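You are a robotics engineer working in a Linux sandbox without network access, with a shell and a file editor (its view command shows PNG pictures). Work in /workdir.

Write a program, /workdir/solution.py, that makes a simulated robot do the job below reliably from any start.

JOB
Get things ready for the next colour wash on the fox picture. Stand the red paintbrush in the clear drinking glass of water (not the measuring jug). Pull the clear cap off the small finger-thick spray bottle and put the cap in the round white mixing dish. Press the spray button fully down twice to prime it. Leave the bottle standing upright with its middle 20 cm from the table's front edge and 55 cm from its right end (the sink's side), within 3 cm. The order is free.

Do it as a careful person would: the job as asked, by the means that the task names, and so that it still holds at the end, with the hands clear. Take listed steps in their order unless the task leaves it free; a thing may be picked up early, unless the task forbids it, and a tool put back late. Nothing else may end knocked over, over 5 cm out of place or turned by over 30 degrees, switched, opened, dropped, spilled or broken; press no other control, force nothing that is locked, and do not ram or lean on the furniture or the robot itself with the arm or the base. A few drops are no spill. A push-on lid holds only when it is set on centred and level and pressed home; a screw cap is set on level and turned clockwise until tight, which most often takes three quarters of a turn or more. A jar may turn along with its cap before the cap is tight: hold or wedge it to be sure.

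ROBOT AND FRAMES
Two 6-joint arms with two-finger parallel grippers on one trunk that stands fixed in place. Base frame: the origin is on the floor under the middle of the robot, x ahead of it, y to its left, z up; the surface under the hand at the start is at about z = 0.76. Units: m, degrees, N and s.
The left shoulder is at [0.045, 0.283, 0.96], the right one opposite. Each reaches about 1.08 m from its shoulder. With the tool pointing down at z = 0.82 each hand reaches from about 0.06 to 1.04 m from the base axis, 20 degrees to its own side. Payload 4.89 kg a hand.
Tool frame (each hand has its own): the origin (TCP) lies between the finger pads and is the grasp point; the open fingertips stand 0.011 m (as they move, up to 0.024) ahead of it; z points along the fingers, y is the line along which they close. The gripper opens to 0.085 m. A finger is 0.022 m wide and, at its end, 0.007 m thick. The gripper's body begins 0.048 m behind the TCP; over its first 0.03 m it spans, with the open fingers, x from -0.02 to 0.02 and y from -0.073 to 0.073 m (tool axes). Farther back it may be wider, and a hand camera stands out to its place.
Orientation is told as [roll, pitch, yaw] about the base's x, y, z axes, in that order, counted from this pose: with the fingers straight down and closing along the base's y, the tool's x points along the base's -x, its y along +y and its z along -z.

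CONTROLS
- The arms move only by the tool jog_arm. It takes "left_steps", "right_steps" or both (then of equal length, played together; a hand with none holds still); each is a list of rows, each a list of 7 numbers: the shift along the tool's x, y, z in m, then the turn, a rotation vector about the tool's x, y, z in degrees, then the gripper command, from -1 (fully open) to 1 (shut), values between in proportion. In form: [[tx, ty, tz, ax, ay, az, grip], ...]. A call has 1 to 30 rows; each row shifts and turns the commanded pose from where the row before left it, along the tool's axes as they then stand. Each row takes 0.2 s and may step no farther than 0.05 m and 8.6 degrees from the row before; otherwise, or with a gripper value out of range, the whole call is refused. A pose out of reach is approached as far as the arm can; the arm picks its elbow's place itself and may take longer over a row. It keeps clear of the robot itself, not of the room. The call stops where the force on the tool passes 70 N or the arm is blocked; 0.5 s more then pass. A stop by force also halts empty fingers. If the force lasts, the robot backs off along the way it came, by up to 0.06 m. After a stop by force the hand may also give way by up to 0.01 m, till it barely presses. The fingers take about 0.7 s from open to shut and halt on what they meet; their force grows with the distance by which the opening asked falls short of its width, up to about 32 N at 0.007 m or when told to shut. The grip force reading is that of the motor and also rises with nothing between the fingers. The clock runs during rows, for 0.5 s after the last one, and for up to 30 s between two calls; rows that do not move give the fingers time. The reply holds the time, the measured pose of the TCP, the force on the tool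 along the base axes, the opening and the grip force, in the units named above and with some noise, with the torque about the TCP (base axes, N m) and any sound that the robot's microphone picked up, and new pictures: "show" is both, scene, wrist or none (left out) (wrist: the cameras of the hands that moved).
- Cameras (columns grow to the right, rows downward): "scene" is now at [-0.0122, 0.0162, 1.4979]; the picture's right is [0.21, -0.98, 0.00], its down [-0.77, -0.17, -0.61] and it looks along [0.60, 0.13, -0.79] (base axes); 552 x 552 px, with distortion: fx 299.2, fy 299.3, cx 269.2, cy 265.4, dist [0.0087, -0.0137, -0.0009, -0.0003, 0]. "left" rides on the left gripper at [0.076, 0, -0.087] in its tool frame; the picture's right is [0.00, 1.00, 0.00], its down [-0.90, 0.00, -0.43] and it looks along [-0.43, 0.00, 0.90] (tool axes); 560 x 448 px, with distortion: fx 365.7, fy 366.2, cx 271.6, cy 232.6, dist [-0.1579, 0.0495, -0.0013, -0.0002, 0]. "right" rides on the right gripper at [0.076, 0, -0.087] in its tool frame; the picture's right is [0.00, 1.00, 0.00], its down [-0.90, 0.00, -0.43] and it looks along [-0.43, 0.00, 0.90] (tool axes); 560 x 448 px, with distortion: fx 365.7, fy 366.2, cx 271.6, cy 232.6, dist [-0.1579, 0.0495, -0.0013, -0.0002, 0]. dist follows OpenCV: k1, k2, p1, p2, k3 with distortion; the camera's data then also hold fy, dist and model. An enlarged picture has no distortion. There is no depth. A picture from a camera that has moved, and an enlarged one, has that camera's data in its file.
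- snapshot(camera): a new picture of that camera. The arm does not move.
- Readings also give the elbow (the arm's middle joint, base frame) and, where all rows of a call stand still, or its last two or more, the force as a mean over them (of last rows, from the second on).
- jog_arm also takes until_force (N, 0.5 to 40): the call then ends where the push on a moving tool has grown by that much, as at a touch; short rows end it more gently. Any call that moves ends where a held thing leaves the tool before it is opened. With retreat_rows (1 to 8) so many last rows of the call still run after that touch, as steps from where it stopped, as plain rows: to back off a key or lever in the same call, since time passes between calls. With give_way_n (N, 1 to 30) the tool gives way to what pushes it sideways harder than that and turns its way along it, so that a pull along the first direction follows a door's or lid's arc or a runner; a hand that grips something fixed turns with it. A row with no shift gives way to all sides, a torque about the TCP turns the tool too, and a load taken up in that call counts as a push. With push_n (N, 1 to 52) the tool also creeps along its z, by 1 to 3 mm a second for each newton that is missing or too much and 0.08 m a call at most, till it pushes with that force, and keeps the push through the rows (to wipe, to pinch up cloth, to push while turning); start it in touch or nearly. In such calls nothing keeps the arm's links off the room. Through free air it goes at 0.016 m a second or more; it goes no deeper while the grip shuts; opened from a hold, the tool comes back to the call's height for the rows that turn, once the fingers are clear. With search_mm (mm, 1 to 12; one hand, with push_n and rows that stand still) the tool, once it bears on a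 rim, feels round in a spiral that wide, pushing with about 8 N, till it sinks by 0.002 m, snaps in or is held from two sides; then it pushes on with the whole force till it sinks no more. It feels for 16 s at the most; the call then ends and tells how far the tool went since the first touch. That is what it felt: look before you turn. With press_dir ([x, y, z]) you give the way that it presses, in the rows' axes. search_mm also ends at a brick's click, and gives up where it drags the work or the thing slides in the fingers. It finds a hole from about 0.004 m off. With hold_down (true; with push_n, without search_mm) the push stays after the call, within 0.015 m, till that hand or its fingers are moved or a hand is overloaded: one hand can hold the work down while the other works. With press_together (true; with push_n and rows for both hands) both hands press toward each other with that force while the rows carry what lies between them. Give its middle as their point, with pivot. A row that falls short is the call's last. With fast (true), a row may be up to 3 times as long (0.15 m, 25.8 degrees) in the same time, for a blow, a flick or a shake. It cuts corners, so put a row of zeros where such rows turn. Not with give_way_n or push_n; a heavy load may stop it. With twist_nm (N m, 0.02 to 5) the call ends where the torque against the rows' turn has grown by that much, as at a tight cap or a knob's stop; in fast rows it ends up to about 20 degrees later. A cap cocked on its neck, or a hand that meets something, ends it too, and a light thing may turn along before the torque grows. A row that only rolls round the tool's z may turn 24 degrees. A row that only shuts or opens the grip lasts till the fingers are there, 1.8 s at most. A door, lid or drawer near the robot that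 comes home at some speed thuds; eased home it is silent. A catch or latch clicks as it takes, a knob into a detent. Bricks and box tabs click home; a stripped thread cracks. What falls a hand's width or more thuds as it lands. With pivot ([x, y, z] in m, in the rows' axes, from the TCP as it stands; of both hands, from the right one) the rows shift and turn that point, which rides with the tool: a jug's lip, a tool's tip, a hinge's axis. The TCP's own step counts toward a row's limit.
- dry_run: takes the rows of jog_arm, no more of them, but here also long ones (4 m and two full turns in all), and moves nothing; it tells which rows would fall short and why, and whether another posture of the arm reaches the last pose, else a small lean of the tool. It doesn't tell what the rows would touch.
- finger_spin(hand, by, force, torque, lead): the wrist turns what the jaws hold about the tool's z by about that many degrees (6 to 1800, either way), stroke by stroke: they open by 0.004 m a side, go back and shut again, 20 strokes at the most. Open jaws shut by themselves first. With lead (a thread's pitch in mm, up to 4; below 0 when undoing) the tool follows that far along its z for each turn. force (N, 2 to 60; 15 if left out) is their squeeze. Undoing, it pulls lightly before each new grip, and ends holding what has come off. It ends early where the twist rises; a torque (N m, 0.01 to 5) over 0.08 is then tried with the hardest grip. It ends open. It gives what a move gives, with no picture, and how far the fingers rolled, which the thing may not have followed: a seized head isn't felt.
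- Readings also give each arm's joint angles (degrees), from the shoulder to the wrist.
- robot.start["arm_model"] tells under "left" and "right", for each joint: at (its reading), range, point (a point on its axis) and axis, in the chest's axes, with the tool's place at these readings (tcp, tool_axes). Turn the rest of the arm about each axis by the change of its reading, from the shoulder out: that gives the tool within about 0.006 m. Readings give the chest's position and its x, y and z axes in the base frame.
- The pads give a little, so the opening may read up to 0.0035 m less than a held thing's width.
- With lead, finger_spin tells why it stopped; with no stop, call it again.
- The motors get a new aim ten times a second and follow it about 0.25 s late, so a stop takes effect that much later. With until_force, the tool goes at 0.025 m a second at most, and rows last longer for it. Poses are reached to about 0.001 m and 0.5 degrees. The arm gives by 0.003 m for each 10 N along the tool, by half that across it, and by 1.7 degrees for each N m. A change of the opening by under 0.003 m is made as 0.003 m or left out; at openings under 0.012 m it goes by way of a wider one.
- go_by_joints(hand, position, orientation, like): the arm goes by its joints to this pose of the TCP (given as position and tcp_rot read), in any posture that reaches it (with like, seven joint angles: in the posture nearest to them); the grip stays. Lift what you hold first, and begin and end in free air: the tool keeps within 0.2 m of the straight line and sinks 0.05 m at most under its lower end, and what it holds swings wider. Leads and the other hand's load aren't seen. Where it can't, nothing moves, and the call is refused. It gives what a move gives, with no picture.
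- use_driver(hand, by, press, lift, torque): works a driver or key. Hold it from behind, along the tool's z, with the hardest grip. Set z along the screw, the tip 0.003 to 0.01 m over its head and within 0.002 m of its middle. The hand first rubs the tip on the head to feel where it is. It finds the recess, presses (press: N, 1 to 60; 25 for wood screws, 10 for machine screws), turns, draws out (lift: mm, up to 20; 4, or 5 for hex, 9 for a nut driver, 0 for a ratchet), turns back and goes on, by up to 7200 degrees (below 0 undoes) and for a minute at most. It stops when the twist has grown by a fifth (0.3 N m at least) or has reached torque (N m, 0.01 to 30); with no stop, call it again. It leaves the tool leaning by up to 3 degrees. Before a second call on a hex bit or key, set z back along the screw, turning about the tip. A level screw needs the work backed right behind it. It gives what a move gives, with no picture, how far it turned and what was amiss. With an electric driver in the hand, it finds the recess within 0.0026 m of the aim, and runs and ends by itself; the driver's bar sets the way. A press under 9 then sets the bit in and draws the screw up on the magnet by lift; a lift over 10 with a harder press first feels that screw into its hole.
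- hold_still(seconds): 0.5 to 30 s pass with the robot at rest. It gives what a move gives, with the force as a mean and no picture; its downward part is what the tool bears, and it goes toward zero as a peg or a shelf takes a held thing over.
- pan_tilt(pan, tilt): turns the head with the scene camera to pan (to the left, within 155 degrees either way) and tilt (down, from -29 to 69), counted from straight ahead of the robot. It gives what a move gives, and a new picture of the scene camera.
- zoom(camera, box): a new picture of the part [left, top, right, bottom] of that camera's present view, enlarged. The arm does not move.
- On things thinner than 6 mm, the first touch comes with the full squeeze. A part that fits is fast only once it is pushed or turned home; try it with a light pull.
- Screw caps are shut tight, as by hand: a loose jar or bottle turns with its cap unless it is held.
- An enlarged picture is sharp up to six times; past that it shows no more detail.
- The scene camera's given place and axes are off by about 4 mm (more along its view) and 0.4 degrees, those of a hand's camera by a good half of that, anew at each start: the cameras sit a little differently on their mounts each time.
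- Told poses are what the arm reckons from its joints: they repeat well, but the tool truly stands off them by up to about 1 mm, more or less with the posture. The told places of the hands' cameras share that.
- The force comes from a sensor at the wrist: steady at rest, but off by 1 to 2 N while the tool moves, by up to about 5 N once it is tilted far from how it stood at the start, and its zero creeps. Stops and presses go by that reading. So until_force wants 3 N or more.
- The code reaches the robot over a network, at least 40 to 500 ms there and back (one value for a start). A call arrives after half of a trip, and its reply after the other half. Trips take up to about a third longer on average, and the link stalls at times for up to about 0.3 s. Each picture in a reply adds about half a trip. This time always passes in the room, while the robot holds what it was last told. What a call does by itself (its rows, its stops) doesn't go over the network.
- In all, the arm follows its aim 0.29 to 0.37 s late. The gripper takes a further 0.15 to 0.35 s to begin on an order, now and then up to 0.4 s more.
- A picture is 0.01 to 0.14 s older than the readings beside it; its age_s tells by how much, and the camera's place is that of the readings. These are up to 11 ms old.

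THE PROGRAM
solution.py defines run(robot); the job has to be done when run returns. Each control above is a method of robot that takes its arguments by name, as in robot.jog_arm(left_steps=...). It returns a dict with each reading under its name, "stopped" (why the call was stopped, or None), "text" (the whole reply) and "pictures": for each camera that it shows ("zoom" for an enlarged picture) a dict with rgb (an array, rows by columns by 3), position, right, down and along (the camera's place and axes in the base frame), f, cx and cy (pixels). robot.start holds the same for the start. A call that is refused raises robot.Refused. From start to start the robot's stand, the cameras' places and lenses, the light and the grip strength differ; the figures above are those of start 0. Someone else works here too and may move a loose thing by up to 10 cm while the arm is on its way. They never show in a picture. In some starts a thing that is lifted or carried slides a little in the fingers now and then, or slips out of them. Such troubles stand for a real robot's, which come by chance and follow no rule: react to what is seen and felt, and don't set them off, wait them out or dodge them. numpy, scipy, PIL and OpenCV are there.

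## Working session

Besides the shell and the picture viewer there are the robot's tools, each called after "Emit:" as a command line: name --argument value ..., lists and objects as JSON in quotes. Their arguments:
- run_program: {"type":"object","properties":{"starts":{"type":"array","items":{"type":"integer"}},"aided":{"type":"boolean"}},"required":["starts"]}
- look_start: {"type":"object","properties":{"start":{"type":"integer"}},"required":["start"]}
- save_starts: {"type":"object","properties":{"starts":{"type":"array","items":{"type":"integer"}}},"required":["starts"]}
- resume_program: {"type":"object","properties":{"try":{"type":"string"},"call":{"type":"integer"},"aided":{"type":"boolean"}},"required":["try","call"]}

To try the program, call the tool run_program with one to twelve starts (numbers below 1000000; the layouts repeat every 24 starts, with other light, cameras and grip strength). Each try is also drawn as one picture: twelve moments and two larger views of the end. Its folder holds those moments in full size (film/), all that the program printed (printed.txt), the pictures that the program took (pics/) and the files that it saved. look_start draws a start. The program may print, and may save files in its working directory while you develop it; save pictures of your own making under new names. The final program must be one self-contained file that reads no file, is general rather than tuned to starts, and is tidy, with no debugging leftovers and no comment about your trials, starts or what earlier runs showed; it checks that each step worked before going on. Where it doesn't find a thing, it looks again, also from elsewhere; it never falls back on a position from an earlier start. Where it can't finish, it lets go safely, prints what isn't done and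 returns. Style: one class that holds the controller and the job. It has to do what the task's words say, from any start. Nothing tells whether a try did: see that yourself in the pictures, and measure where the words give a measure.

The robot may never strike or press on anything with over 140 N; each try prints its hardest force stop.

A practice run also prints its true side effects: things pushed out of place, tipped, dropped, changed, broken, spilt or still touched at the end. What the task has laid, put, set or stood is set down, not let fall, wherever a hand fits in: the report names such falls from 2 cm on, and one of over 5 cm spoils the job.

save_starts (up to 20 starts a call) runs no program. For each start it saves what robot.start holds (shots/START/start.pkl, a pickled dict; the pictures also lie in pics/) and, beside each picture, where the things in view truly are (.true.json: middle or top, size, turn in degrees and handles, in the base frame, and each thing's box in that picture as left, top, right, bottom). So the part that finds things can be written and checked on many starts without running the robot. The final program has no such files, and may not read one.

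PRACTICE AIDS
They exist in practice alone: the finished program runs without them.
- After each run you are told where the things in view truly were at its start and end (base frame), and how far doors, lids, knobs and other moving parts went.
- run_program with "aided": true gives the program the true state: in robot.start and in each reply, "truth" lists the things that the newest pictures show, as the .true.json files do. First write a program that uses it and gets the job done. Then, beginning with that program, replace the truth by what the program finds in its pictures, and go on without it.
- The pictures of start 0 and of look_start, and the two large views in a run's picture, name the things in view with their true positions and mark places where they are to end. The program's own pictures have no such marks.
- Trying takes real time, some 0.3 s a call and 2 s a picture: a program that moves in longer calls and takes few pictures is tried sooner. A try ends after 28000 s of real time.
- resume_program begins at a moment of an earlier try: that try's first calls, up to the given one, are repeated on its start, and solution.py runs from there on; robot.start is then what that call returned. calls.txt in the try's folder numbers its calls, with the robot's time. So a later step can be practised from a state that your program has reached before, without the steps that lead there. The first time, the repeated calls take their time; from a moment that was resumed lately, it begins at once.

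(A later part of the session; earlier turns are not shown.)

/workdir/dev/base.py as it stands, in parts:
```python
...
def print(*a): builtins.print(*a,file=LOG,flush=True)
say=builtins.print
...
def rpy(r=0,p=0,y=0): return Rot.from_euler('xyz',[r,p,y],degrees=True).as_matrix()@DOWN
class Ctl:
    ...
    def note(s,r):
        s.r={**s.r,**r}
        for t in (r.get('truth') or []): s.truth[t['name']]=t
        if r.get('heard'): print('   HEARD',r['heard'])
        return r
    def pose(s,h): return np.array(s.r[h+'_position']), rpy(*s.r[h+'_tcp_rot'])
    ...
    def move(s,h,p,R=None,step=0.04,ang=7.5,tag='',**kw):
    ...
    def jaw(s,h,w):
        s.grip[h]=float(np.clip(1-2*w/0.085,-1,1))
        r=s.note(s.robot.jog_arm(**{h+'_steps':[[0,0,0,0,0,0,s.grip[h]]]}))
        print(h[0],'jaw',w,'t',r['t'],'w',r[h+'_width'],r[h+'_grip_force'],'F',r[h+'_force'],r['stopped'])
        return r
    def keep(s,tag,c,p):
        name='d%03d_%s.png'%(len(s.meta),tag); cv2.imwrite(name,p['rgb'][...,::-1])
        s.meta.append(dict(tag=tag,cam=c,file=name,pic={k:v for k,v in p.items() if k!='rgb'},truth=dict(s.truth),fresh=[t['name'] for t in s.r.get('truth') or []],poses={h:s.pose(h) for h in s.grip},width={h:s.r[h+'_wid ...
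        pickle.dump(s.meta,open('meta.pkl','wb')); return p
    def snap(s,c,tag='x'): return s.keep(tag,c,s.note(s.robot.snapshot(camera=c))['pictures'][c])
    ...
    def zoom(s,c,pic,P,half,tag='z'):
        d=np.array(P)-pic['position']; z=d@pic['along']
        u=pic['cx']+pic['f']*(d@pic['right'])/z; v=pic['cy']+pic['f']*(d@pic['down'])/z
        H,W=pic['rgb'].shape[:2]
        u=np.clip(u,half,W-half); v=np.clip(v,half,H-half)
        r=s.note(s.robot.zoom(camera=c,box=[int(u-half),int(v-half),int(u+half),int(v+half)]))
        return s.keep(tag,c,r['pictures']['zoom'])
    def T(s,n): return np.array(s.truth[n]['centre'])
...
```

View /workdir/tmp/m.png

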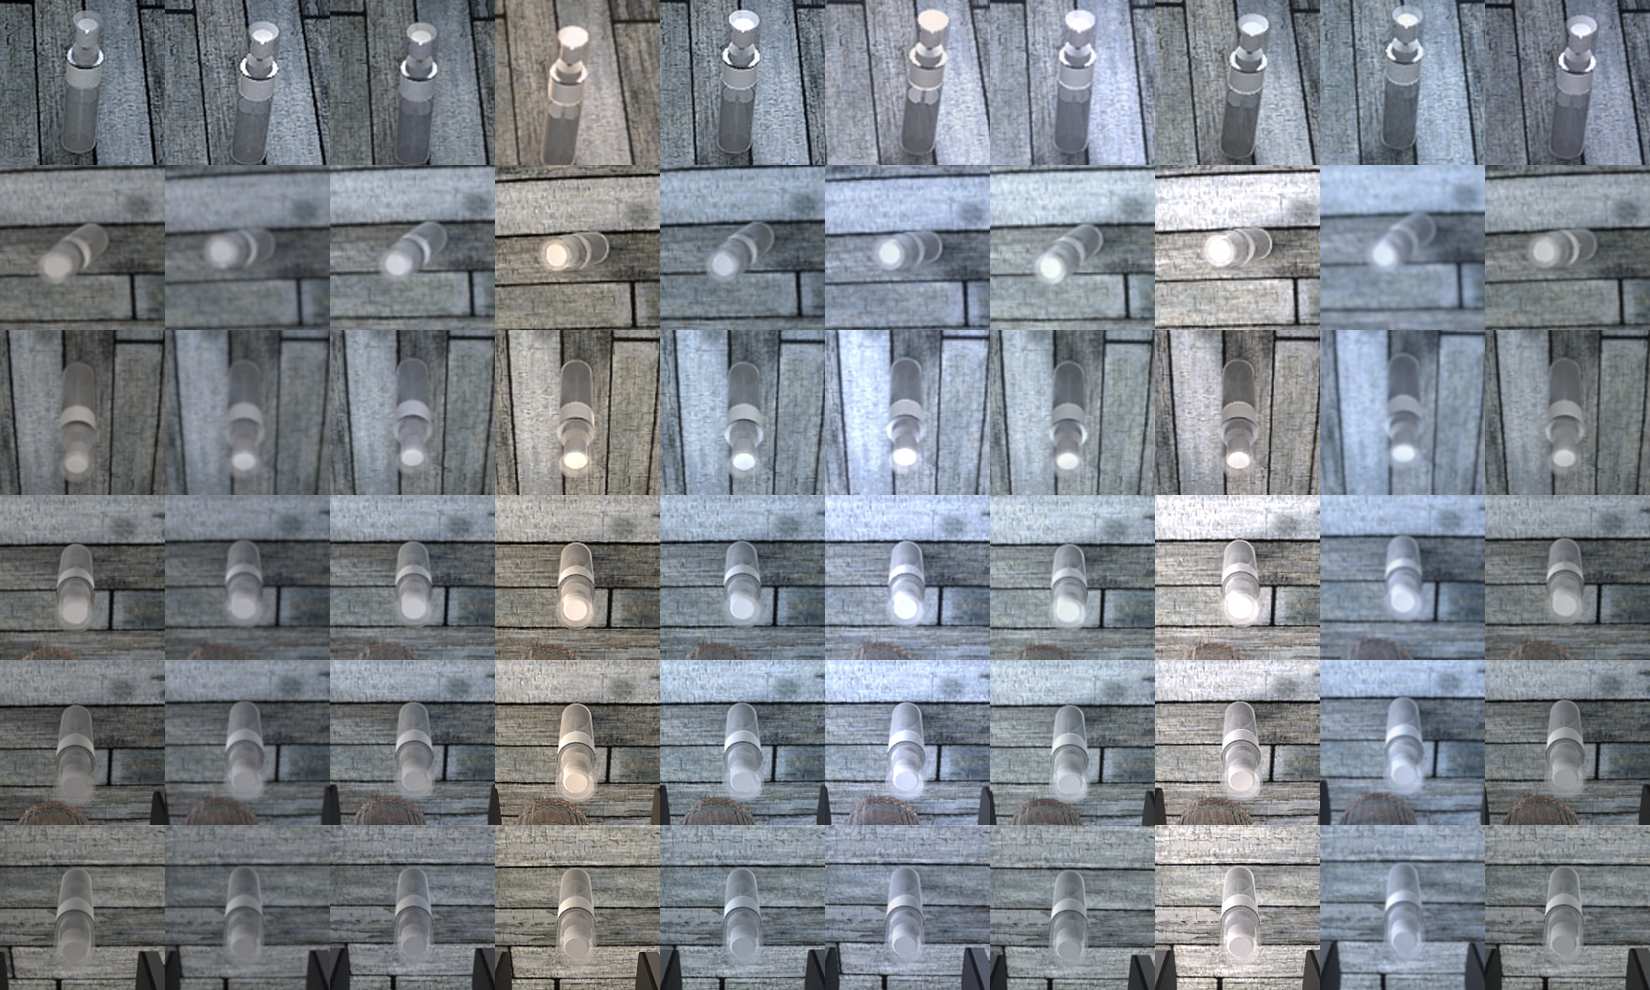

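```bash
cd /workdir && ls && ls dev runs && cat dev/base.py && cat dev/data.py && cat dev/mont.py
```

```text
dev
pics
runs
shots
solution.py
start0
tmp
dev:
base.py
data.py
kin.py
mont.py

runs:
003_start7
004_start0
005_start0
006_start0
007_start0
008_start1
009_start2
009_start3
009_start4
009_start5
009_start6
009_start7
009_start8
009_start9
010_start6
011_start10
011_start11
011_start12
011_start13
011_start14
011_start15
011_start16
011_start17
011_start18
011_start19
011_start20
011_start21
import numpy as np, cv2, pickle, builtins
LOG=open('log.txt','w')
def print(*a): builtins.print(*a,file=LOG,flush=True)
say=builtins.print
from scipy.spatial.transform import Rotation as Rot
DOWN = np.diag([-1.0, 1.0, -1.0])
def rpy(r=0,p=0,y=0): return Rot.from_euler('xyz',[r,p,y],degrees=True).as_matrix()@DOWN
class Ctl:
    def __init__(s, robot):
        s.robot=robot; s.r=robot.start; s.grip={'left':-1.0,'right':-1.0}; s.truth={}
        s.meta=[]; s.note(robot.start); s.cmd={h:s.pose(h) for h in s.grip}; s.last={}
    def note(s,r):
        s.r={**s.r,**r}
        for t in (r.get('truth') or []): s.truth[t['name']]=t
        if r.get('heard'): print('   HEARD',r['heard'])
        return r
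    def pose(s,h): return np.array(s.r[h+'_position']), rpy(*s.r[h+'_tcp_rot'])
    def rows(s,h,p,R,step=0.04,ang=7.5):
        p0,R0=s.cmd[h]; p=np.array(p,float)
        rv=Rot.from_matrix(R0.T@R).as_rotvec()
        n=max(1,int(np.ceil(max(np.linalg.norm(p-p0)/step,np.degrees(np.linalg.norm(rv))/ang))))
        out=[]
        for i in range(n):
            Ri=R0@Rot.from_rotvec(rv*i/n).as_matrix()
            out.append([*map(float,Ri.T@(p-p0)/n),*map(float,np.degrees(rv)/n),s.grip[h]])
        return out
    def move(s,h,p,R=None,step=0.04,ang=7.5,tag='',**kw):
        if R is None: R=s.cmd[h][1]
        rows=s.rows(h,p,R,step,ang)
        for i in range(0,len(rows),30):
            r=s.note(s.robot.jog_arm(**{h+'_steps':rows[i:i+30]},**kw))
            if r['stopped']: break
        q,Q=s.pose(h)
        s.cmd[h]=(q,Q) if r['stopped'] else (np.array(p,float),R)
        print(h[0],tag,'t',r['t'],'at',np.round(q,4),'err',np.round((q-p)*1000,1),'F',r[h+'_force'],'w',r[h+'_width'],r[h+'_grip_force'],(r['stopped'] or '')[:90])
        return r
    def jaw(s,h,w):
        s.grip[h]=float(np.clip(1-2*w/0.085,-1,1))
        r=s.note(s.robot.jog_arm(**{h+'_steps':[[0,0,0,0,0,0,s.grip[h]]]}))
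        print(h[0],'jaw',w,'t',r['t'],'w',r[h+'_width'],r[h+'_grip_force'],'F',r[h+'_force'],r['stopped'])
        return r
    def keep(s,tag,c,p):
        name='d%03d_%s.png'%(len(s.meta),tag); cv2.imwrite(name,p['rgb'][...,::-1])
        s.meta.append(dict(tag=tag,cam=c,file=name,pic={k:v for k,v in p.items() if k!='rgb'},truth=dict(s.truth),fresh=[t['name'] for t in s.r.get('truth') or []],poses={h:s.pose(h) for h in s.grip},width={h:s.r[h+'_width'] for h in s.grip}))
        pickle.dump(s.meta,open('meta.pkl','wb')); return p
    def snap(s,c,tag='x'): return s.keep(tag,c,s.note(s.robot.snapshot(camera=c))['pictures'][c])
    def box(s,c,b,tag): return s.keep(tag,c,s.note(s.robot.zoom(camera=c,box=[int(v) for v in b]))['pictures']['zoom'])
    def zoom(s,c,pic,P,half,tag='z'):
        d=np.array(P)-pic['position']; z=d@pic['along']
        u=pic['cx']+pic['f']*(d@pic['right'])/z; v=pic['cy']+pic['f']*(d@pic['down'])/z
        H,W=pic['rgb'].shape[:2]
        u=np.clip(u,half,W-half); v=np.clip(v,half,H-half)
        r=s.note(s.robot.zoom(camera=c,box=[int(u-half),int(v-half),int(u+half),int(v+half)]))
        return s.keep(tag,c,r['pictures']['zoom'])
    def T(s,n): return np.array(s.truth[n]['centre'])
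    def tr(s,*ns):
        for n in ns:
            if n in s.truth: print('   TRUE',*[v for k,v in s.truth[n].items() if k in('name','centre','tilt','yaw','now')])
import pickle,glob,cv2,numpy as np,sys
sys.path.insert(0,'/workdir/dev')
from mont import mont
def load(run,tags=None):
    out=[]
    for m in pickle.load(open(run+'/meta.pkl','rb')):
        if tags and m['tag'] not in tags: continue
        m=dict(m); m['pic']=dict(m['pic'],rgb=cv2.imread(run+'/'+m['file'])[...,::-1].copy()); m['run']=run; out.append(m)
    return out
def runs(*pats): return sorted(r for p in pats for r in glob.glob('/workdir/runs/'+p) if glob.glob(r+'/meta.pkl'))
def proj(p,P):
    d=np.array(P)-p['position']; z=d@p['along']; x=d@p['right']/z; y=d@p['down']/z
    if 'dist' in p:
        r2=x*x+y*y; k=1+p['dist'][0]*r2+p['dist'][1]*r2*r2; x,y=x*k,y*k
    return p['cx']+p['f']*x,p['cy']+p['f']*y
def crop(m,P,half,size=160):
    p=m['pic']; u,v=proj(p,P); h=half*p['f']/((np.array(P)-p['position'])@p['along'])
    s=size/2/h
    return cv2.warpAffine(p['rgb'][...,::-1],np.array([[s,0,size/2-s*u],[0,s,size/2-s*v]]),(size,size),flags=cv2.INTER_CUBIC)
import sys,cv2,numpy as np
def mont(ims,cols,out,scale=1.0,labels=None):
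    H=max(i.shape[0] for i in ims); W=max(i.shape[1] for i in ims)
    rows=(len(ims)+cols-1)//cols
    M=np.zeros((rows*H,cols*W,3),np.uint8)
    for k,i in enumerate(ims):
        if i.ndim==2: i=cv2.cvtColor(i,cv2.COLOR_GRAY2BGR)
        i=i.copy()
        if labels: cv2.putText(i,str(labels[k]),(3,14),0,0.5,(0,255,255),1)
        M[k//cols*H:k//cols*H+i.shape[0],k%cols*W:k%cols*W+i.shape[1]]=i
    if scale!=1: M=cv2.resize(M,None,fx=scale,fy=scale,interpolation=cv2.INTER_AREA)
    cv2.imwrite(out,M)
if __name__=='__main__':
    out,cols,scale=sys.argv[1],int(sys.argv[2]),float(sys.argv[3]); fs=sys.argv[4:]
    mont([cv2.imread(f) for f in fs],cols,out,scale,['/'.join([f.split('/')[-3][:14],f.split('/')[-1][:-4]]) if f.count('/')>1 else f for f in fs])
```

```bash
cd /workdir && cat solution.py | sed -n 95,400p; cat dev/kin.py
```

```text
    if np.linalg.norm(off-[0,0,-0.052])>0.003: say('BOTTLE',off.round(3),c.truth['small spray bottle']['tilt'],r['stopped'],r['t'])
    if c.r['right_width']>0.018:
        c.move('right',[*goal,0.845],R,step=0.003,until_force=3)
        c.jaw('right',0.05)
        c.move('right',[*goal,0.885],R); snap('right','bottle'); goal=T('small spray bottle')[:2]
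        L=rpy(0,-45,-90)
        c.jaw('left',0.06)
        H=np.array([*goal,0.797])
        c.move('left',H-0.08*L[:,2],L)
        c.move('left',H,L,step=0.02)
        c.jaw('left',0.0)
        snap('right','gripped'); goal=T('small spray bottle')[:2]
        c.move('right',[*goal,0.85],R,step=0.02)
        c.jaw('right',0.017)
        c.move('right',[*goal,0.885],R,step=0.002,tag='pull')
        snap('right','pulled')
        D=T('mixing dish')[:2] if 'mixing dish' in c.truth else np.array([0.75,dy-0.32])
        r=c.move('right',[*D,0.84],R,step=0.02,tag='cap')
        snap('right','heldcap'); D=T('mixing dish')[:2] if 'mixing dish' in c.truth else D
        off=T('spray bottle cap')-c.pose('right')[0]
        if np.linalg.norm(off-[0,0,-0.013])>0.003: say('CAP',off.round(3),c.truth['spray bottle cap']['tilt'],r['stopped'],r['t'])
        if c.r['right_width']>0.018:
            c.move('right',[*D,0.80],R,step=0.02)
            c.move('right',[*D,0.78],R,step=0.002,until_force=3)
            c.jaw('right',0.05)
            c.move('right',[*D,0.84],R,step=0.02)
            p=snap('right','capindish'); c.zoom('right',p,[*D,0.777],100,'capindishz')
        c.move('right',[*goal,0.92],R)
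        snap('right','uncapped')
        c.jaw('right',0.0)
        c.move('right',[*goal,0.878],R,step=0.02)
        for n in range(2):
            c.move('right',[*goal,0.849],R,step=0.002,tag='press')
            if n: snap('right','pressed'); say('button',c.truth['spray button']['now'],c.r['right_force'][2])
            c.move('right',[*goal,0.878],R,step=0.005)
        c.move('right',[*goal,0.95],R)
        c.jaw('left',0.06)
        c.move('left',H-0.1*L[:,2],L,step=0.02)
    else:
        c.move('right',[*c.pose('right')[0][:2],0.95],R); snap('right','dropped'); tr('small spray bottle')
    c.move('right',[0.5,-0.4,1.1],R)
    G=T('water glass')
    c.move('left',[0.5,0.15+dy,1.0],rpy(0,0,30)); snap('left','brush')
    c.move('left',[G[0]-0.08,G[1],1.02],rpy(0,0,0)); snap('left','glass')
    P=T('red paintbrush'); az=c.truth['red paintbrush']['yaw']+90
    c.jaw('left',0.035)
    for z in (0.12,0.04,None):
        P=T('red paintbrush'); az=c.truth['red paintbrush']['yaw']+90
        b=np.array([np.cos(np.radians(az)),np.sin(np.radians(az)),0])
        L=rpy(0,0,az); tcp=P-0.04*b; tcp[2]=0.7845
        if z: c.move('left',tcp+[0,0,z],L); snap('left','brush')
    names.remove('red paintbrush')
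    c.jaw('left',0.02)
    c.move('left',tcp,L,step=0.01,until_force=5)
    c.jaw('left',0.0)
    p0,L0=c.pose('left'); tip=L0.T@(P+0.092*b-p0); mid=L0.T@(P-p0)
    def held(tag,r):
        snap('left',tag); p,Q=c.pose('left'); off=Q.T@(T('red paintbrush')-p)-mid
        if np.linalg.norm(off)>0.003: say('BRUSH',tag,off.round(3),T('red paintbrush'),c.truth['red paintbrush']['tilt'],r['stopped'],r['t'])
        return c.r['left_width']>0.003
    c.move('left',tcp+[0,0,0.05],L,step=0.01)
    r=c.move('left',[0.56,G[1]+0.05,0.96],rpy(0,72,105),tag='carry')
    if not held('heldbrush',r): return
    Lg=rpy(0,72,105); G=T('water glass')
    over=np.array([G[0],G[1]+0.008,0.90])-Lg@tip
    c.move('left',[0.6,over[1],over[2]],Lg)
    r=c.move('left',over,Lg,tag='carry')
    if not held('heldbrush',r): return
    c.zoom('scene',c.meta[2]['pic']|{'rgb':np.zeros((552,552))},T('water glass')+[0,0,0.08],half,'overglass'); watch('over'); G=T('water glass')
    over=np.array([G[0],G[1]+0.008,0.90])-Lg@tip
    c.move('left',over,Lg)
    c.move('left',over-[0,0,0.10],Lg,step=0.02)
    c.move('left',over-[0,0,0.127],Lg,step=0.003,until_force=3)
    c.jaw('left',0.03)
    c.move('left',c.cmd['left'][0]-0.08*Lg[:,2]+[0,0,0.03],Lg,step=0.02)
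    snap('left','inglass')
    c.zoom('scene',c.meta[2]['pic']|{'rgb':np.zeros((552,552))},T('water glass')+[0,0,0.08],half,'inglassz')
    for pan in (-70,70): c.keep('room','scene',c.note(robot.pan_tilt(pan=pan,tilt=25))['pictures']['scene'])
import numpy as np, pickle
from scipy.spatial.transform import Rotation as Rot
DOWN = np.diag([-1.0, 1.0, -1.0])
def rpy(r=0,p=0,y=0): return Rot.from_euler('xyz',[r,p,y],degrees=True).as_matrix()@DOWN
st=pickle.load(open('/workdir/shots/0/start.pkl','rb'))
def fk(h,q):
    m=st['arm_model'][h]; R=np.eye(3); t=np.array([0,0,0.96]); pts=[];axs=[]
    for i in range(7):
        a=np.array(m['axis'][i]); p=np.array(m['point'][i])
        pts.append(R@p+t); axs.append(R@a)
        if not a.any(): continue
        Q=Rot.from_rotvec(a*np.radians(q[i]-m['at'][i])).as_matrix()
        t=t+R@(p-Q@p); R=R@Q
    return R@np.array(m['tcp'])+t, R@np.array(m['tool_axes']).T, np.array(pts), np.array(axs)
def ik(h,q,p,R):
    q=np.array(q,float)
    for _ in range(30):
        P,Q,pts,ax=fk(h,q)
        e=np.r_[p-P,Rot.from_matrix(R@Q.T).as_rotvec()]
        if np.abs(e).max()<1e-4: break
        J=np.vstack([np.cross(ax,P-pts).T,ax.T])
        q+=np.degrees(np.clip(J.T@np.linalg.solve(J@J.T+1e-5*np.eye(6),e),-.3,.3))
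    return q,np.abs(e).max()
def path(h,way,q=None):
    q=np.array(st['arm_model'][h]['at']) if q is None else q
    for p,R in way:
        P,Q,_,_=fk(h,q); rv=Rot.from_matrix(Q.T@R).as_rotvec(); p=np.array(p)
        worst=0; w2=[]
        for s in np.linspace(0,1,30):
            q,e=ik(h,q,P+(p-P)*s,Q@Rot.from_rotvec(rv*s).as_matrix()); worst=max(worst,e); w2.append(q[5])
        pts=fk(h,q)[2]
        print(h,np.round(p,2),'q',np.round(q).astype(int),'err %.3f'%worst,'w2 %d..%d'%(min(w2),max(w2)),'wrist1',np.round(pts[4],2),'wrist2',np.round(pts[5],2),'w3',np.round(pts[6],2))
    return q
if __name__=='__main__':
    print(fk('right',[24.5, 64.8, 0.0, 10.5, 75.3, 89.9, 25.0])[:2])
    for y in (0,-0.1):
        for az in (-90,-60,-45):
            print('hold',y,az); path('left',[([0.42,y,0.795],rpy(0,-45,az))])
    for gy in (0.06,-0.04,-0.14):
      for az in (-90,-60,-30):
        print('brush',gy,az)
        path('left',[([0.52,gy+0.04,0.775],rpy(0,-30,33)),([0.52,gy+0.04,1.0],rpy(0,0,33)),([0.6,gy+0.04,1.05],rpy(0,0,az+180)),([0.79,gy,1.05],rpy(0,60,az+180)),([0.79,gy,0.91],rpy(0,45,az+180))])
```

```bash
cd /workdir && cat solution.py | sed -n 60,96p; ls runs/011_start10; cat shots/0/pics/000_scene.true.json | head -c 5000
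```

```text
    c=Ctl(robot); T=c.T; tr=c.tr
    names=['small spray bottle','water glass','red paintbrush','mixing dish']
    known={}
    def watch(where):
        for n in names:
            if n in c.truth:
                if n in known and np.linalg.norm(T(n)-known[n])>0.006: say('MOVED',n,known[n],T(n),where,c.r['t'])
                known[n]=T(n)
    def snap(h,tag):
        p=c.snap(h,tag); watch(tag); return p
    watch('start')
    dy=c.truth['table front']['top'][1]-0.15
    R=rpy(0,0,90)
    c.move('left',[0.5,0.45,1.15],rpy())
    for k,(x,y,pitch) in enumerate([(0.42,-0.58,15),(0.48,-0.52,15)]):
        c.move('right',[x,y,1.10],rpy(0,pitch,90)); snap('right','survey')
    p=c.keep('scene','scene',c.note(robot.pan_tilt(pan=0,tilt=50))['pictures']['scene'])
    half=552*p['f']/1200/2
    for x,y in [(0.78,-0.45),(0.78,-0.12),(0.78,0.2),(0.45,-0.3),(0.45,0.0),(0.45,0.3)]:
        c.zoom('scene',p,[x,y,0.79],half,'tile'); watch('tile')
    for x,y in [(0.72,-0.45),(0.72,-0.25),(0.68,-0.07),(0.45,-0.2)]:
        c.move('right',[x,y,1.08],R); snap('right','survey')
    B=T('small spray bottle'); G=T('water glass')
    goal=np.array([0.42,dy])
    c.jaw('right',0.06)
    c.move('right',[B[0]-0.08,B[1],0.95],rpy()); snap('right','bottle'); B=T('small spray bottle')
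    c.move('right',[B[0],B[1],0.93],R); snap('right','bottle'); B=T('small spray bottle')
    c.move('right',[B[0],B[1],0.885],R,step=0.02); snap('right','bottle'); B=T('small spray bottle')
    c.move('right',[B[0],B[1],0.85],R,step=0.02)
    c.jaw('right',0.017)
    c.move('right',[B[0],B[1],0.868],R,step=0.01)
    r=c.move('right',[*goal,0.868],R,step=0.02,tag='carry')
    names.remove('small spray bottle')
    snap('right','heldbottle'); tr('small spray bottle')
    off=T('small spray bottle')-c.pose('right')[0]
    if np.linalg.norm(off-[0,0,-0.052])>0.003: say('BOTTLE',off.round(3),c.truth['small spray bottle']['tilt'],r['stopped'],r['t'])
    if c.r['right_width']>0.018:
calls.txt
d000_survey.png
d001_survey.png
d002_scene.png
d003_tile.png
d004_tile.png
d005_tile.png
d006_tile.png
d007_tile.png
d008_tile.png
d009_survey.png
d010_survey.png
d011_survey.png
d012_survey.png
d013_bottle.png
d014_bottle.png
d015_bottle.png
d016_heldbottle.png
d017_bottle.png
d018_gripped.png
d019_pulled.png
d020_heldcap.png
d021_capindish.png
d022_capindishz.png
d023_uncapped.png
d024_pressed.png
d025_brush.png
d026_glass.png
d027_brush.png
d028_brush.png
d029_heldbrush.png
d030_heldbrush.png
d031_overglass.png
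d032_inglass.png
d033_inglassz.png
d034_room.png
d035_room.png
film
film.png
log.txt
meta.pkl
pics
printed.txt
solution.py
{"time_s": 0.0, "things": [{"name": "red paintbrush", "centre": [0.563, 0.133, 0.764], "size": [0.009, 0.009, 0.184], "yaw": -57.0, "tilt": 91, "foot_top_z": [0.758, 0.77], "box": [261, 242, 282, 285]}, {"name": "water glass", "centre": [0.79, 0.061, 0.817], "size": [0.079, 0.077, 0.114], "yaw": -90.0, "tilt": 0, "foot_top_z": [0.76, 0.874], "box": [296, 184, 320, 223]}, {"name": "small spray bottle", "centre": [0.772, -0.032, 0.798], "size": [0.02, 0.02, 0.076], "yaw": -90.0, "tilt": 0, "foot_top_z": [0.76, 0.836], "box": [328, 210, 336, 227]}, {"name": "spray button", "centre": [0.772, -0.032, 0.841], "moves": "slides", "axis": [0.0, 0.0, -1.0], "now": -0.0, "shut_open": [0.0, 0.005]}, {"name": "table front", "top": [0.345, 0.15, 0.76], "size": [1.1, 0.24], "yaw": -90.0}, {"name": "blank card", "centre": [0.585, -0.15, 0.76], "size": [0.105, 0.148, 0.0], "yaw": -93.0, "tilt": 0, "foot_top_z": [0.76, 0.76], "box": [342, 252, 382, 297]}, {"name": "red paint pan", "centre": [0.715, -0.218, 0.766], "size": [0.031, 0.031, 0.009], "yaw": -10.0, "tilt": 0, "foot_top_z": [0.762, 0.771], "box": [381, 240, 391, 248]}, {"name": "yellow paint pan", "centre": [0.715, -0.18, 0.766], "size": [0.031, 0.031, 0.009], "yaw": -50.0, "tilt": 0, "foot_top_z": [0.762, 0.771], "box": [368, 238, 379, 246]}, {"name": "mixing dish", "centre": [0.75, -0.32, 0.769], "size": [0.12, 0.12, 0.017], "yaw": -90.0, "tilt": 0, "foot_top_z": [0.76, 0.777], "box": [399, 227, 437, 254]}, {"name": "orange paint pan", "centre": [0.715, -0.142, 0.766], "size": [0.031, 0.031, 0.009], "yaw": -90.0, "tilt": 0, "foot_top_z": [0.762, 0.771], "box": [357, 237, 367, 244]}, {"name": "paint tin", "centre":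 [0.735, -0.18, 0.766], "size": [0.118, 0.082, 0.012], "yaw": -90.0, "tilt": 0, "foot_top_z": [0.76, 0.772], "box": [355, 226, 393, 251]}, {"name": "green paint pan", "centre": [0.755, -0.218, 0.766], "size": [0.031, 0.031, 0.009], "yaw": 110.0, "tilt": 0, "foot_top_z": [0.762, 0.771], "box": [381, 231, 390, 239]}, {"name": "paper ball", "centre": [0.53, -0.48, 0.775], "size": [0.044, 0.042, 0.03], "yaw": -70.0, "tilt": 0, "foot_top_z": [0.76, 0.79], "box": [475, 299, 493, 313]}, {"name": "blue paint pan", "centre": [0.755, -0.18, 0.766], "size": [0.031, 0.031, 0.009], "yaw": 70.0, "tilt": 0, "foot_top_z": [0.762, 0.771], "box": [369, 230, 379, 237]}, {"name": "brown paint pan", "centre": [0.755, -0.142, 0.766], "size": [0.031, 0.031, 0.009], "yaw": 30.0, "tilt": 0, "foot_top_z": [0.762, 0.771], "box": [358, 228, 368, 236]}, {"name": "spray bottle cap", "centre": [0.772, -0.032, 0.837], "size": [0.019, 0.019, 0.025], "yaw": -90.0, "tilt": 0, "foot_top_z": [0.825, 0.85]}]}
```

View /workdir/start0/pics/000_scene.png

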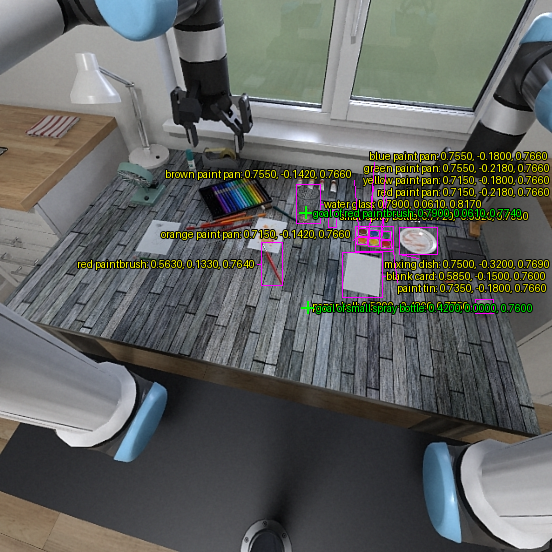

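```bash
cd /workdir && R=runs/011_start10; python3 dev/mont.py tmp/m.png 3 0.9 $R/d000_survey.png $R/d001_survey.png $R/d002_scene.png $R/d009_survey.png $R/d010_survey.png $R/d011_survey.png; python3 dev/mont.py tmp/m2.png 3 0.9 $R/d00[3-8]_tile.png; python3 -c "
import cv2;print(cv2.imread('$R/d003_tile.png').shape)"
```

```text
(552, 552, 3)
```

View /workdir/tmp/m.png

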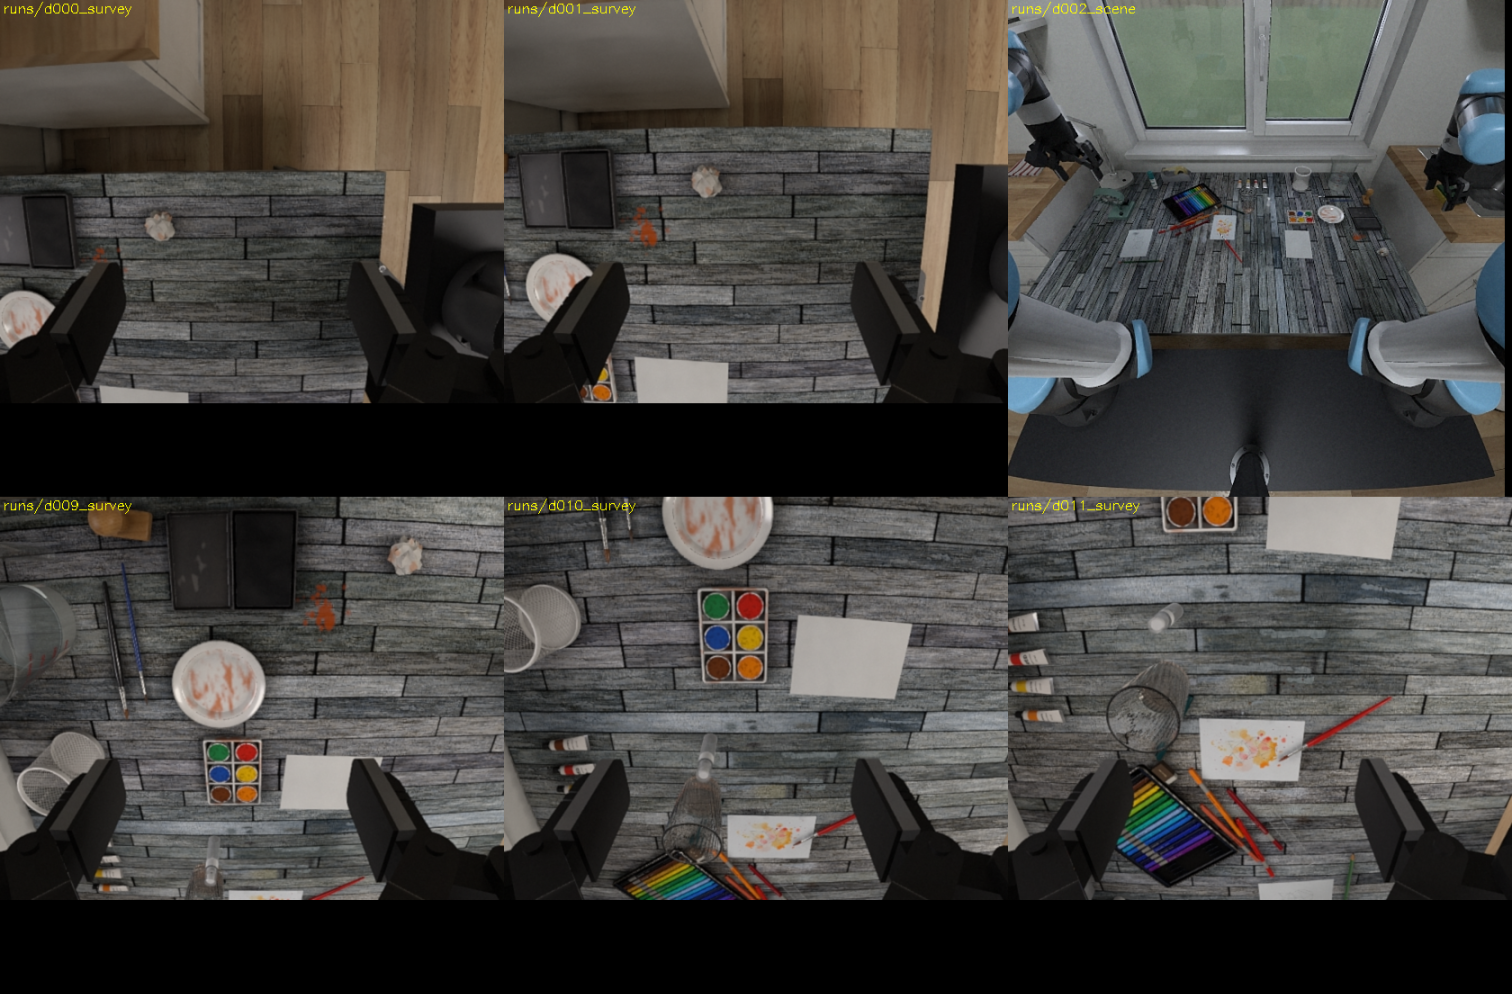

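View /workdir/tmp/m2.png

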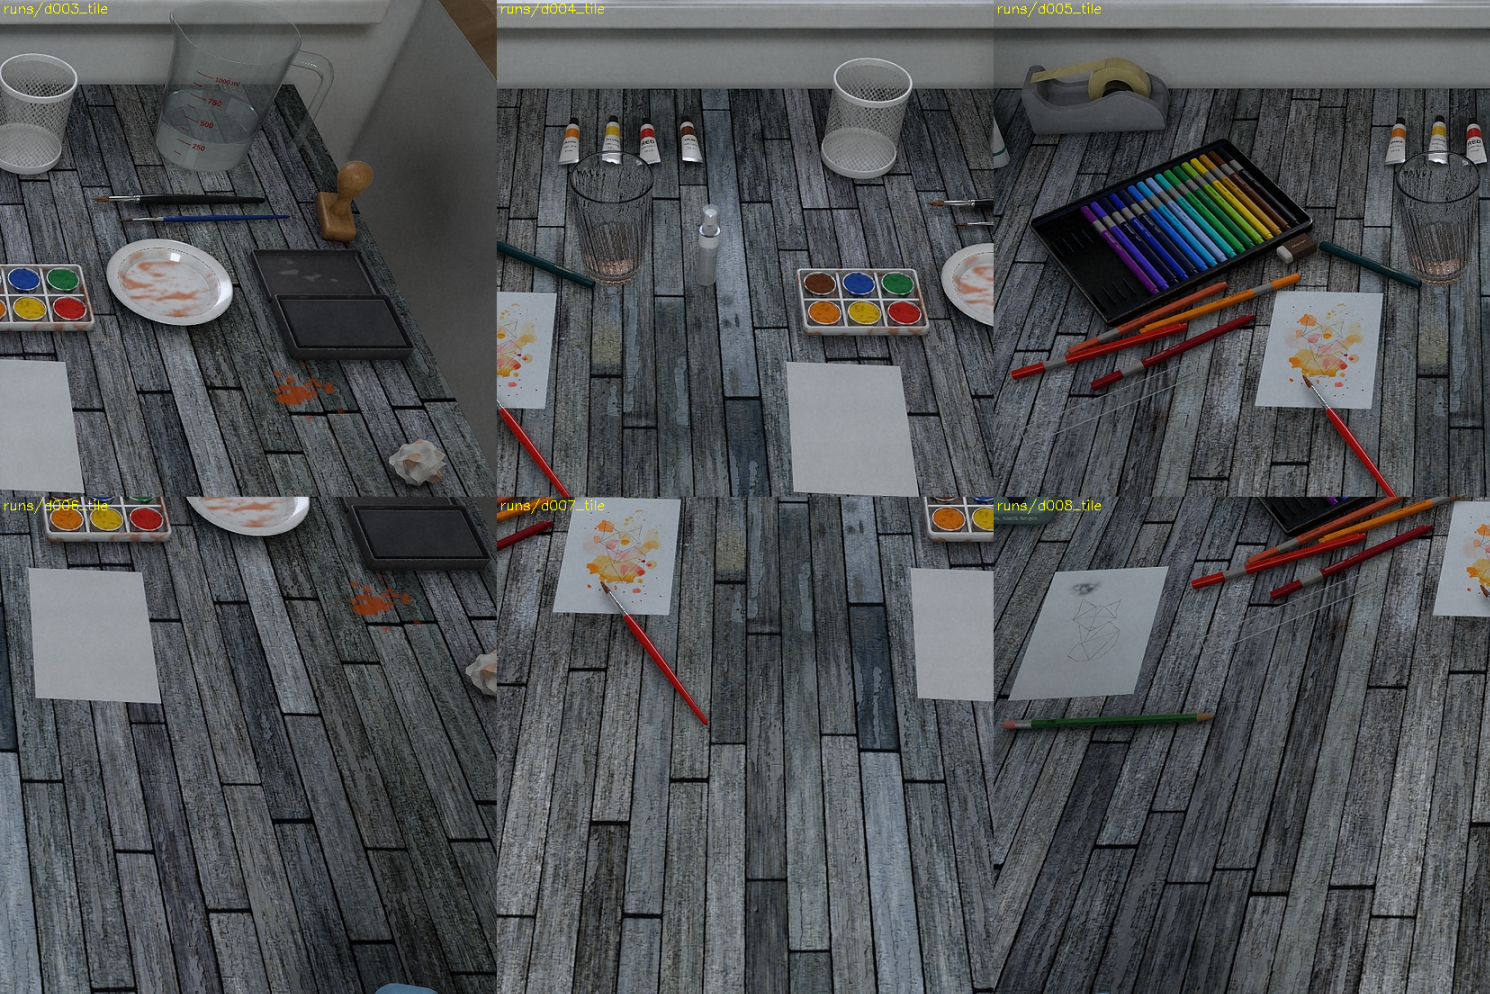

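```bash
cd /workdir && cp solution.py dev/collect1.py && cat > dev/exp2.py <<'EOF'

def run(robot):
    c=Ctl(robot); T=c.T; tr=c.tr
    rng=np.random.default_rng(int(abs(robot.start['left_position'][0])*1e5))
    dy=c.truth['table front']['top'][1]-0.15
    R=rpy(0,0,90)
    def park():
        c.move('right',[0.45,-0.55,1.15],R)
    c.move('left',[0.5,0.45,1.15],rpy()); park()
    sc=c.keep('scene','scene',c.note(robot.pan_tilt(pan=0,tilt=50))['pictures']['scene'])
    half=552*sc['f']/1200/2
    def tiles(tag):
        park()
        for x,y in [(0.7,-0.35),(0.45,-0.3),(0.45,0.0)]: c.zoom('scene',sc,[x,y,0.77],half,tag)
    def survey(tag):
        for x,y in [(0.45,-0.15),(0.55,-0.3),(0.68,-0.42)]:
            c.move('right',[x,y+dy,1.02],R); c.snap('right',tag)
    c.zoom('scene',sc,[0.78,-0.1,0.8],half,'tile')
    B=T('small spray bottle'); goal=np.array([0.42,dy])
    c.jaw('right',0.06)
    c.move('right',[B[0],B[1],1.0],R); p=c.snap('right','bottle'); B=T('small spray bottle')
    c.move('right',[B[0],B[1],0.90],R); p=c.snap('right','bottle'); c.zoom('right',p,[B[0],B[1],0.81],110,'bottlez'); B=T('small spray bottle')
    c.move('right',[B[0],B[1],0.815],R,step=0.02)
    c.jaw('right',0.017); c.snap('right','bodygrip'); say('body',c.r['right_width'],c.r['right_grip_force'],T('small spray bottle')-B)
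    c.move('right',[B[0],B[1],0.835],R,step=0.01)
    r=c.move('right',[*goal,0.835],R,step=0.02,tag='carry')
    if r['stopped']: say(r['stopped'])
    c.move('right',[*goal,0.81],R,step=0.003,until_force=3)
    c.jaw('right',0.05)
    c.move('right',[*goal,0.90],R); p=c.snap('right','bottle'); c.zoom('right',p,[*goal,0.81],110,'bottlez'); goal=T('small spray bottle')[:2]
    L=rpy(0,-45,-90)
    c.jaw('left',0.06)
    H=np.array([*goal,0.789])-0.008*L[:,2]
    c.move('left',H-0.08*L[:,2],L)
    c.move('left',H,L,step=0.02)
    c.jaw('left',0.0); say('hold',c.r['left_width'],c.r['left_force'])
    c.move('right',[*goal,1.02],R)
    tiles('reftile'); survey('refhand')
    c.move('right',[*goal,1.02],R); c.move('right',[*goal,0.90],R)
    p=c.snap('right','gripped'); c.zoom('right',p,[*goal,0.81],110,'grippedz'); goal=T('small spray bottle')[:2]
    c.move('right',[*goal,0.852],R,step=0.02)
    c.jaw('right',0.017); say('cap',c.r['right_width'])
    c.move('right',[*goal,0.888],R,step=0.002,tag='pull')
    D=T('mixing dish')[:2]
    f=rng.uniform(0.2,0.85); d=(D-goal)/np.linalg.norm(D-goal)
    c.move('right',[*(goal+0.05*d),0.888],R,step=0.02)
    M=goal+f*(D-goal)+rng.normal(0,0.02,2)
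    Rd=rpy(0,rng.uniform(-25,25),90+rng.uniform(-60,30))
    c.move('right',[*M,0.835],Rd,step=0.02)
    c.grip['right']=0.3
    c.move('right',[*(M+0.06*d),0.835],Rd,step=0.015)
    c.jaw('right',0.05)
    c.move('right',[*M,1.02],R)
    tiles('nowtile'); survey('nowhand')
    C=T('spray bottle cap'); say('cap at',C,c.truth['spray bottle cap']['tilt'],c.truth['spray bottle cap']['yaw'],'from',M)
    c.jaw('right',0.06)
    for dx,dyy,z in [(0.04,0,0.9),(-0.04,0,0.9),(0,0,0.85)]:
        c.move('right',[C[0]+dx,C[1]+dyy,z],R); p=c.snap('right','cap'); c.zoom('right',p,C,110,'capz'); C=T('spray bottle cap')
    c.move('right',[C[0]+0.003,C[1]-0.003,0.80],R,step=0.02)
    c.move('right',[C[0]+0.003,C[1]-0.003,C[2]+0.016],R,step=0.003,until_force=4)
    for w in (0.032,0.027,0.023,0.0195,0.0165):
        r=c.jaw('right',w); say(w,r['right_width'],r['right_grip_force'],end=' | ')
        if r['right_grip_force']>8 and r['right_width']>w+0.001: break
    p=c.pose('right')[0]
    c.move('right',p+[0,0,0.04],R,step=0.01); c.snap('right','heldcap'); say(); say('held',T('spray bottle cap')-c.pose('right')[0],c.truth['spray bottle cap']['tilt'],c.truth['spray bottle cap']['yaw'])
    c.move('right',[*D,p[2]+0.04],R,step=0.02)
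    c.move('right',[*D,0.78],R,step=0.002,until_force=3)
    c.jaw('right',0.05)
    c.move('right',[*D,0.9],R)
    survey('endhand'); tiles('endtile')
    c.jaw('left',0.06)
    c.move('left',H-0.1*L[:,2],L,step=0.02)
EOF
cat dev/base.py dev/exp2.py > solution.py
```

```text
(no output)
```

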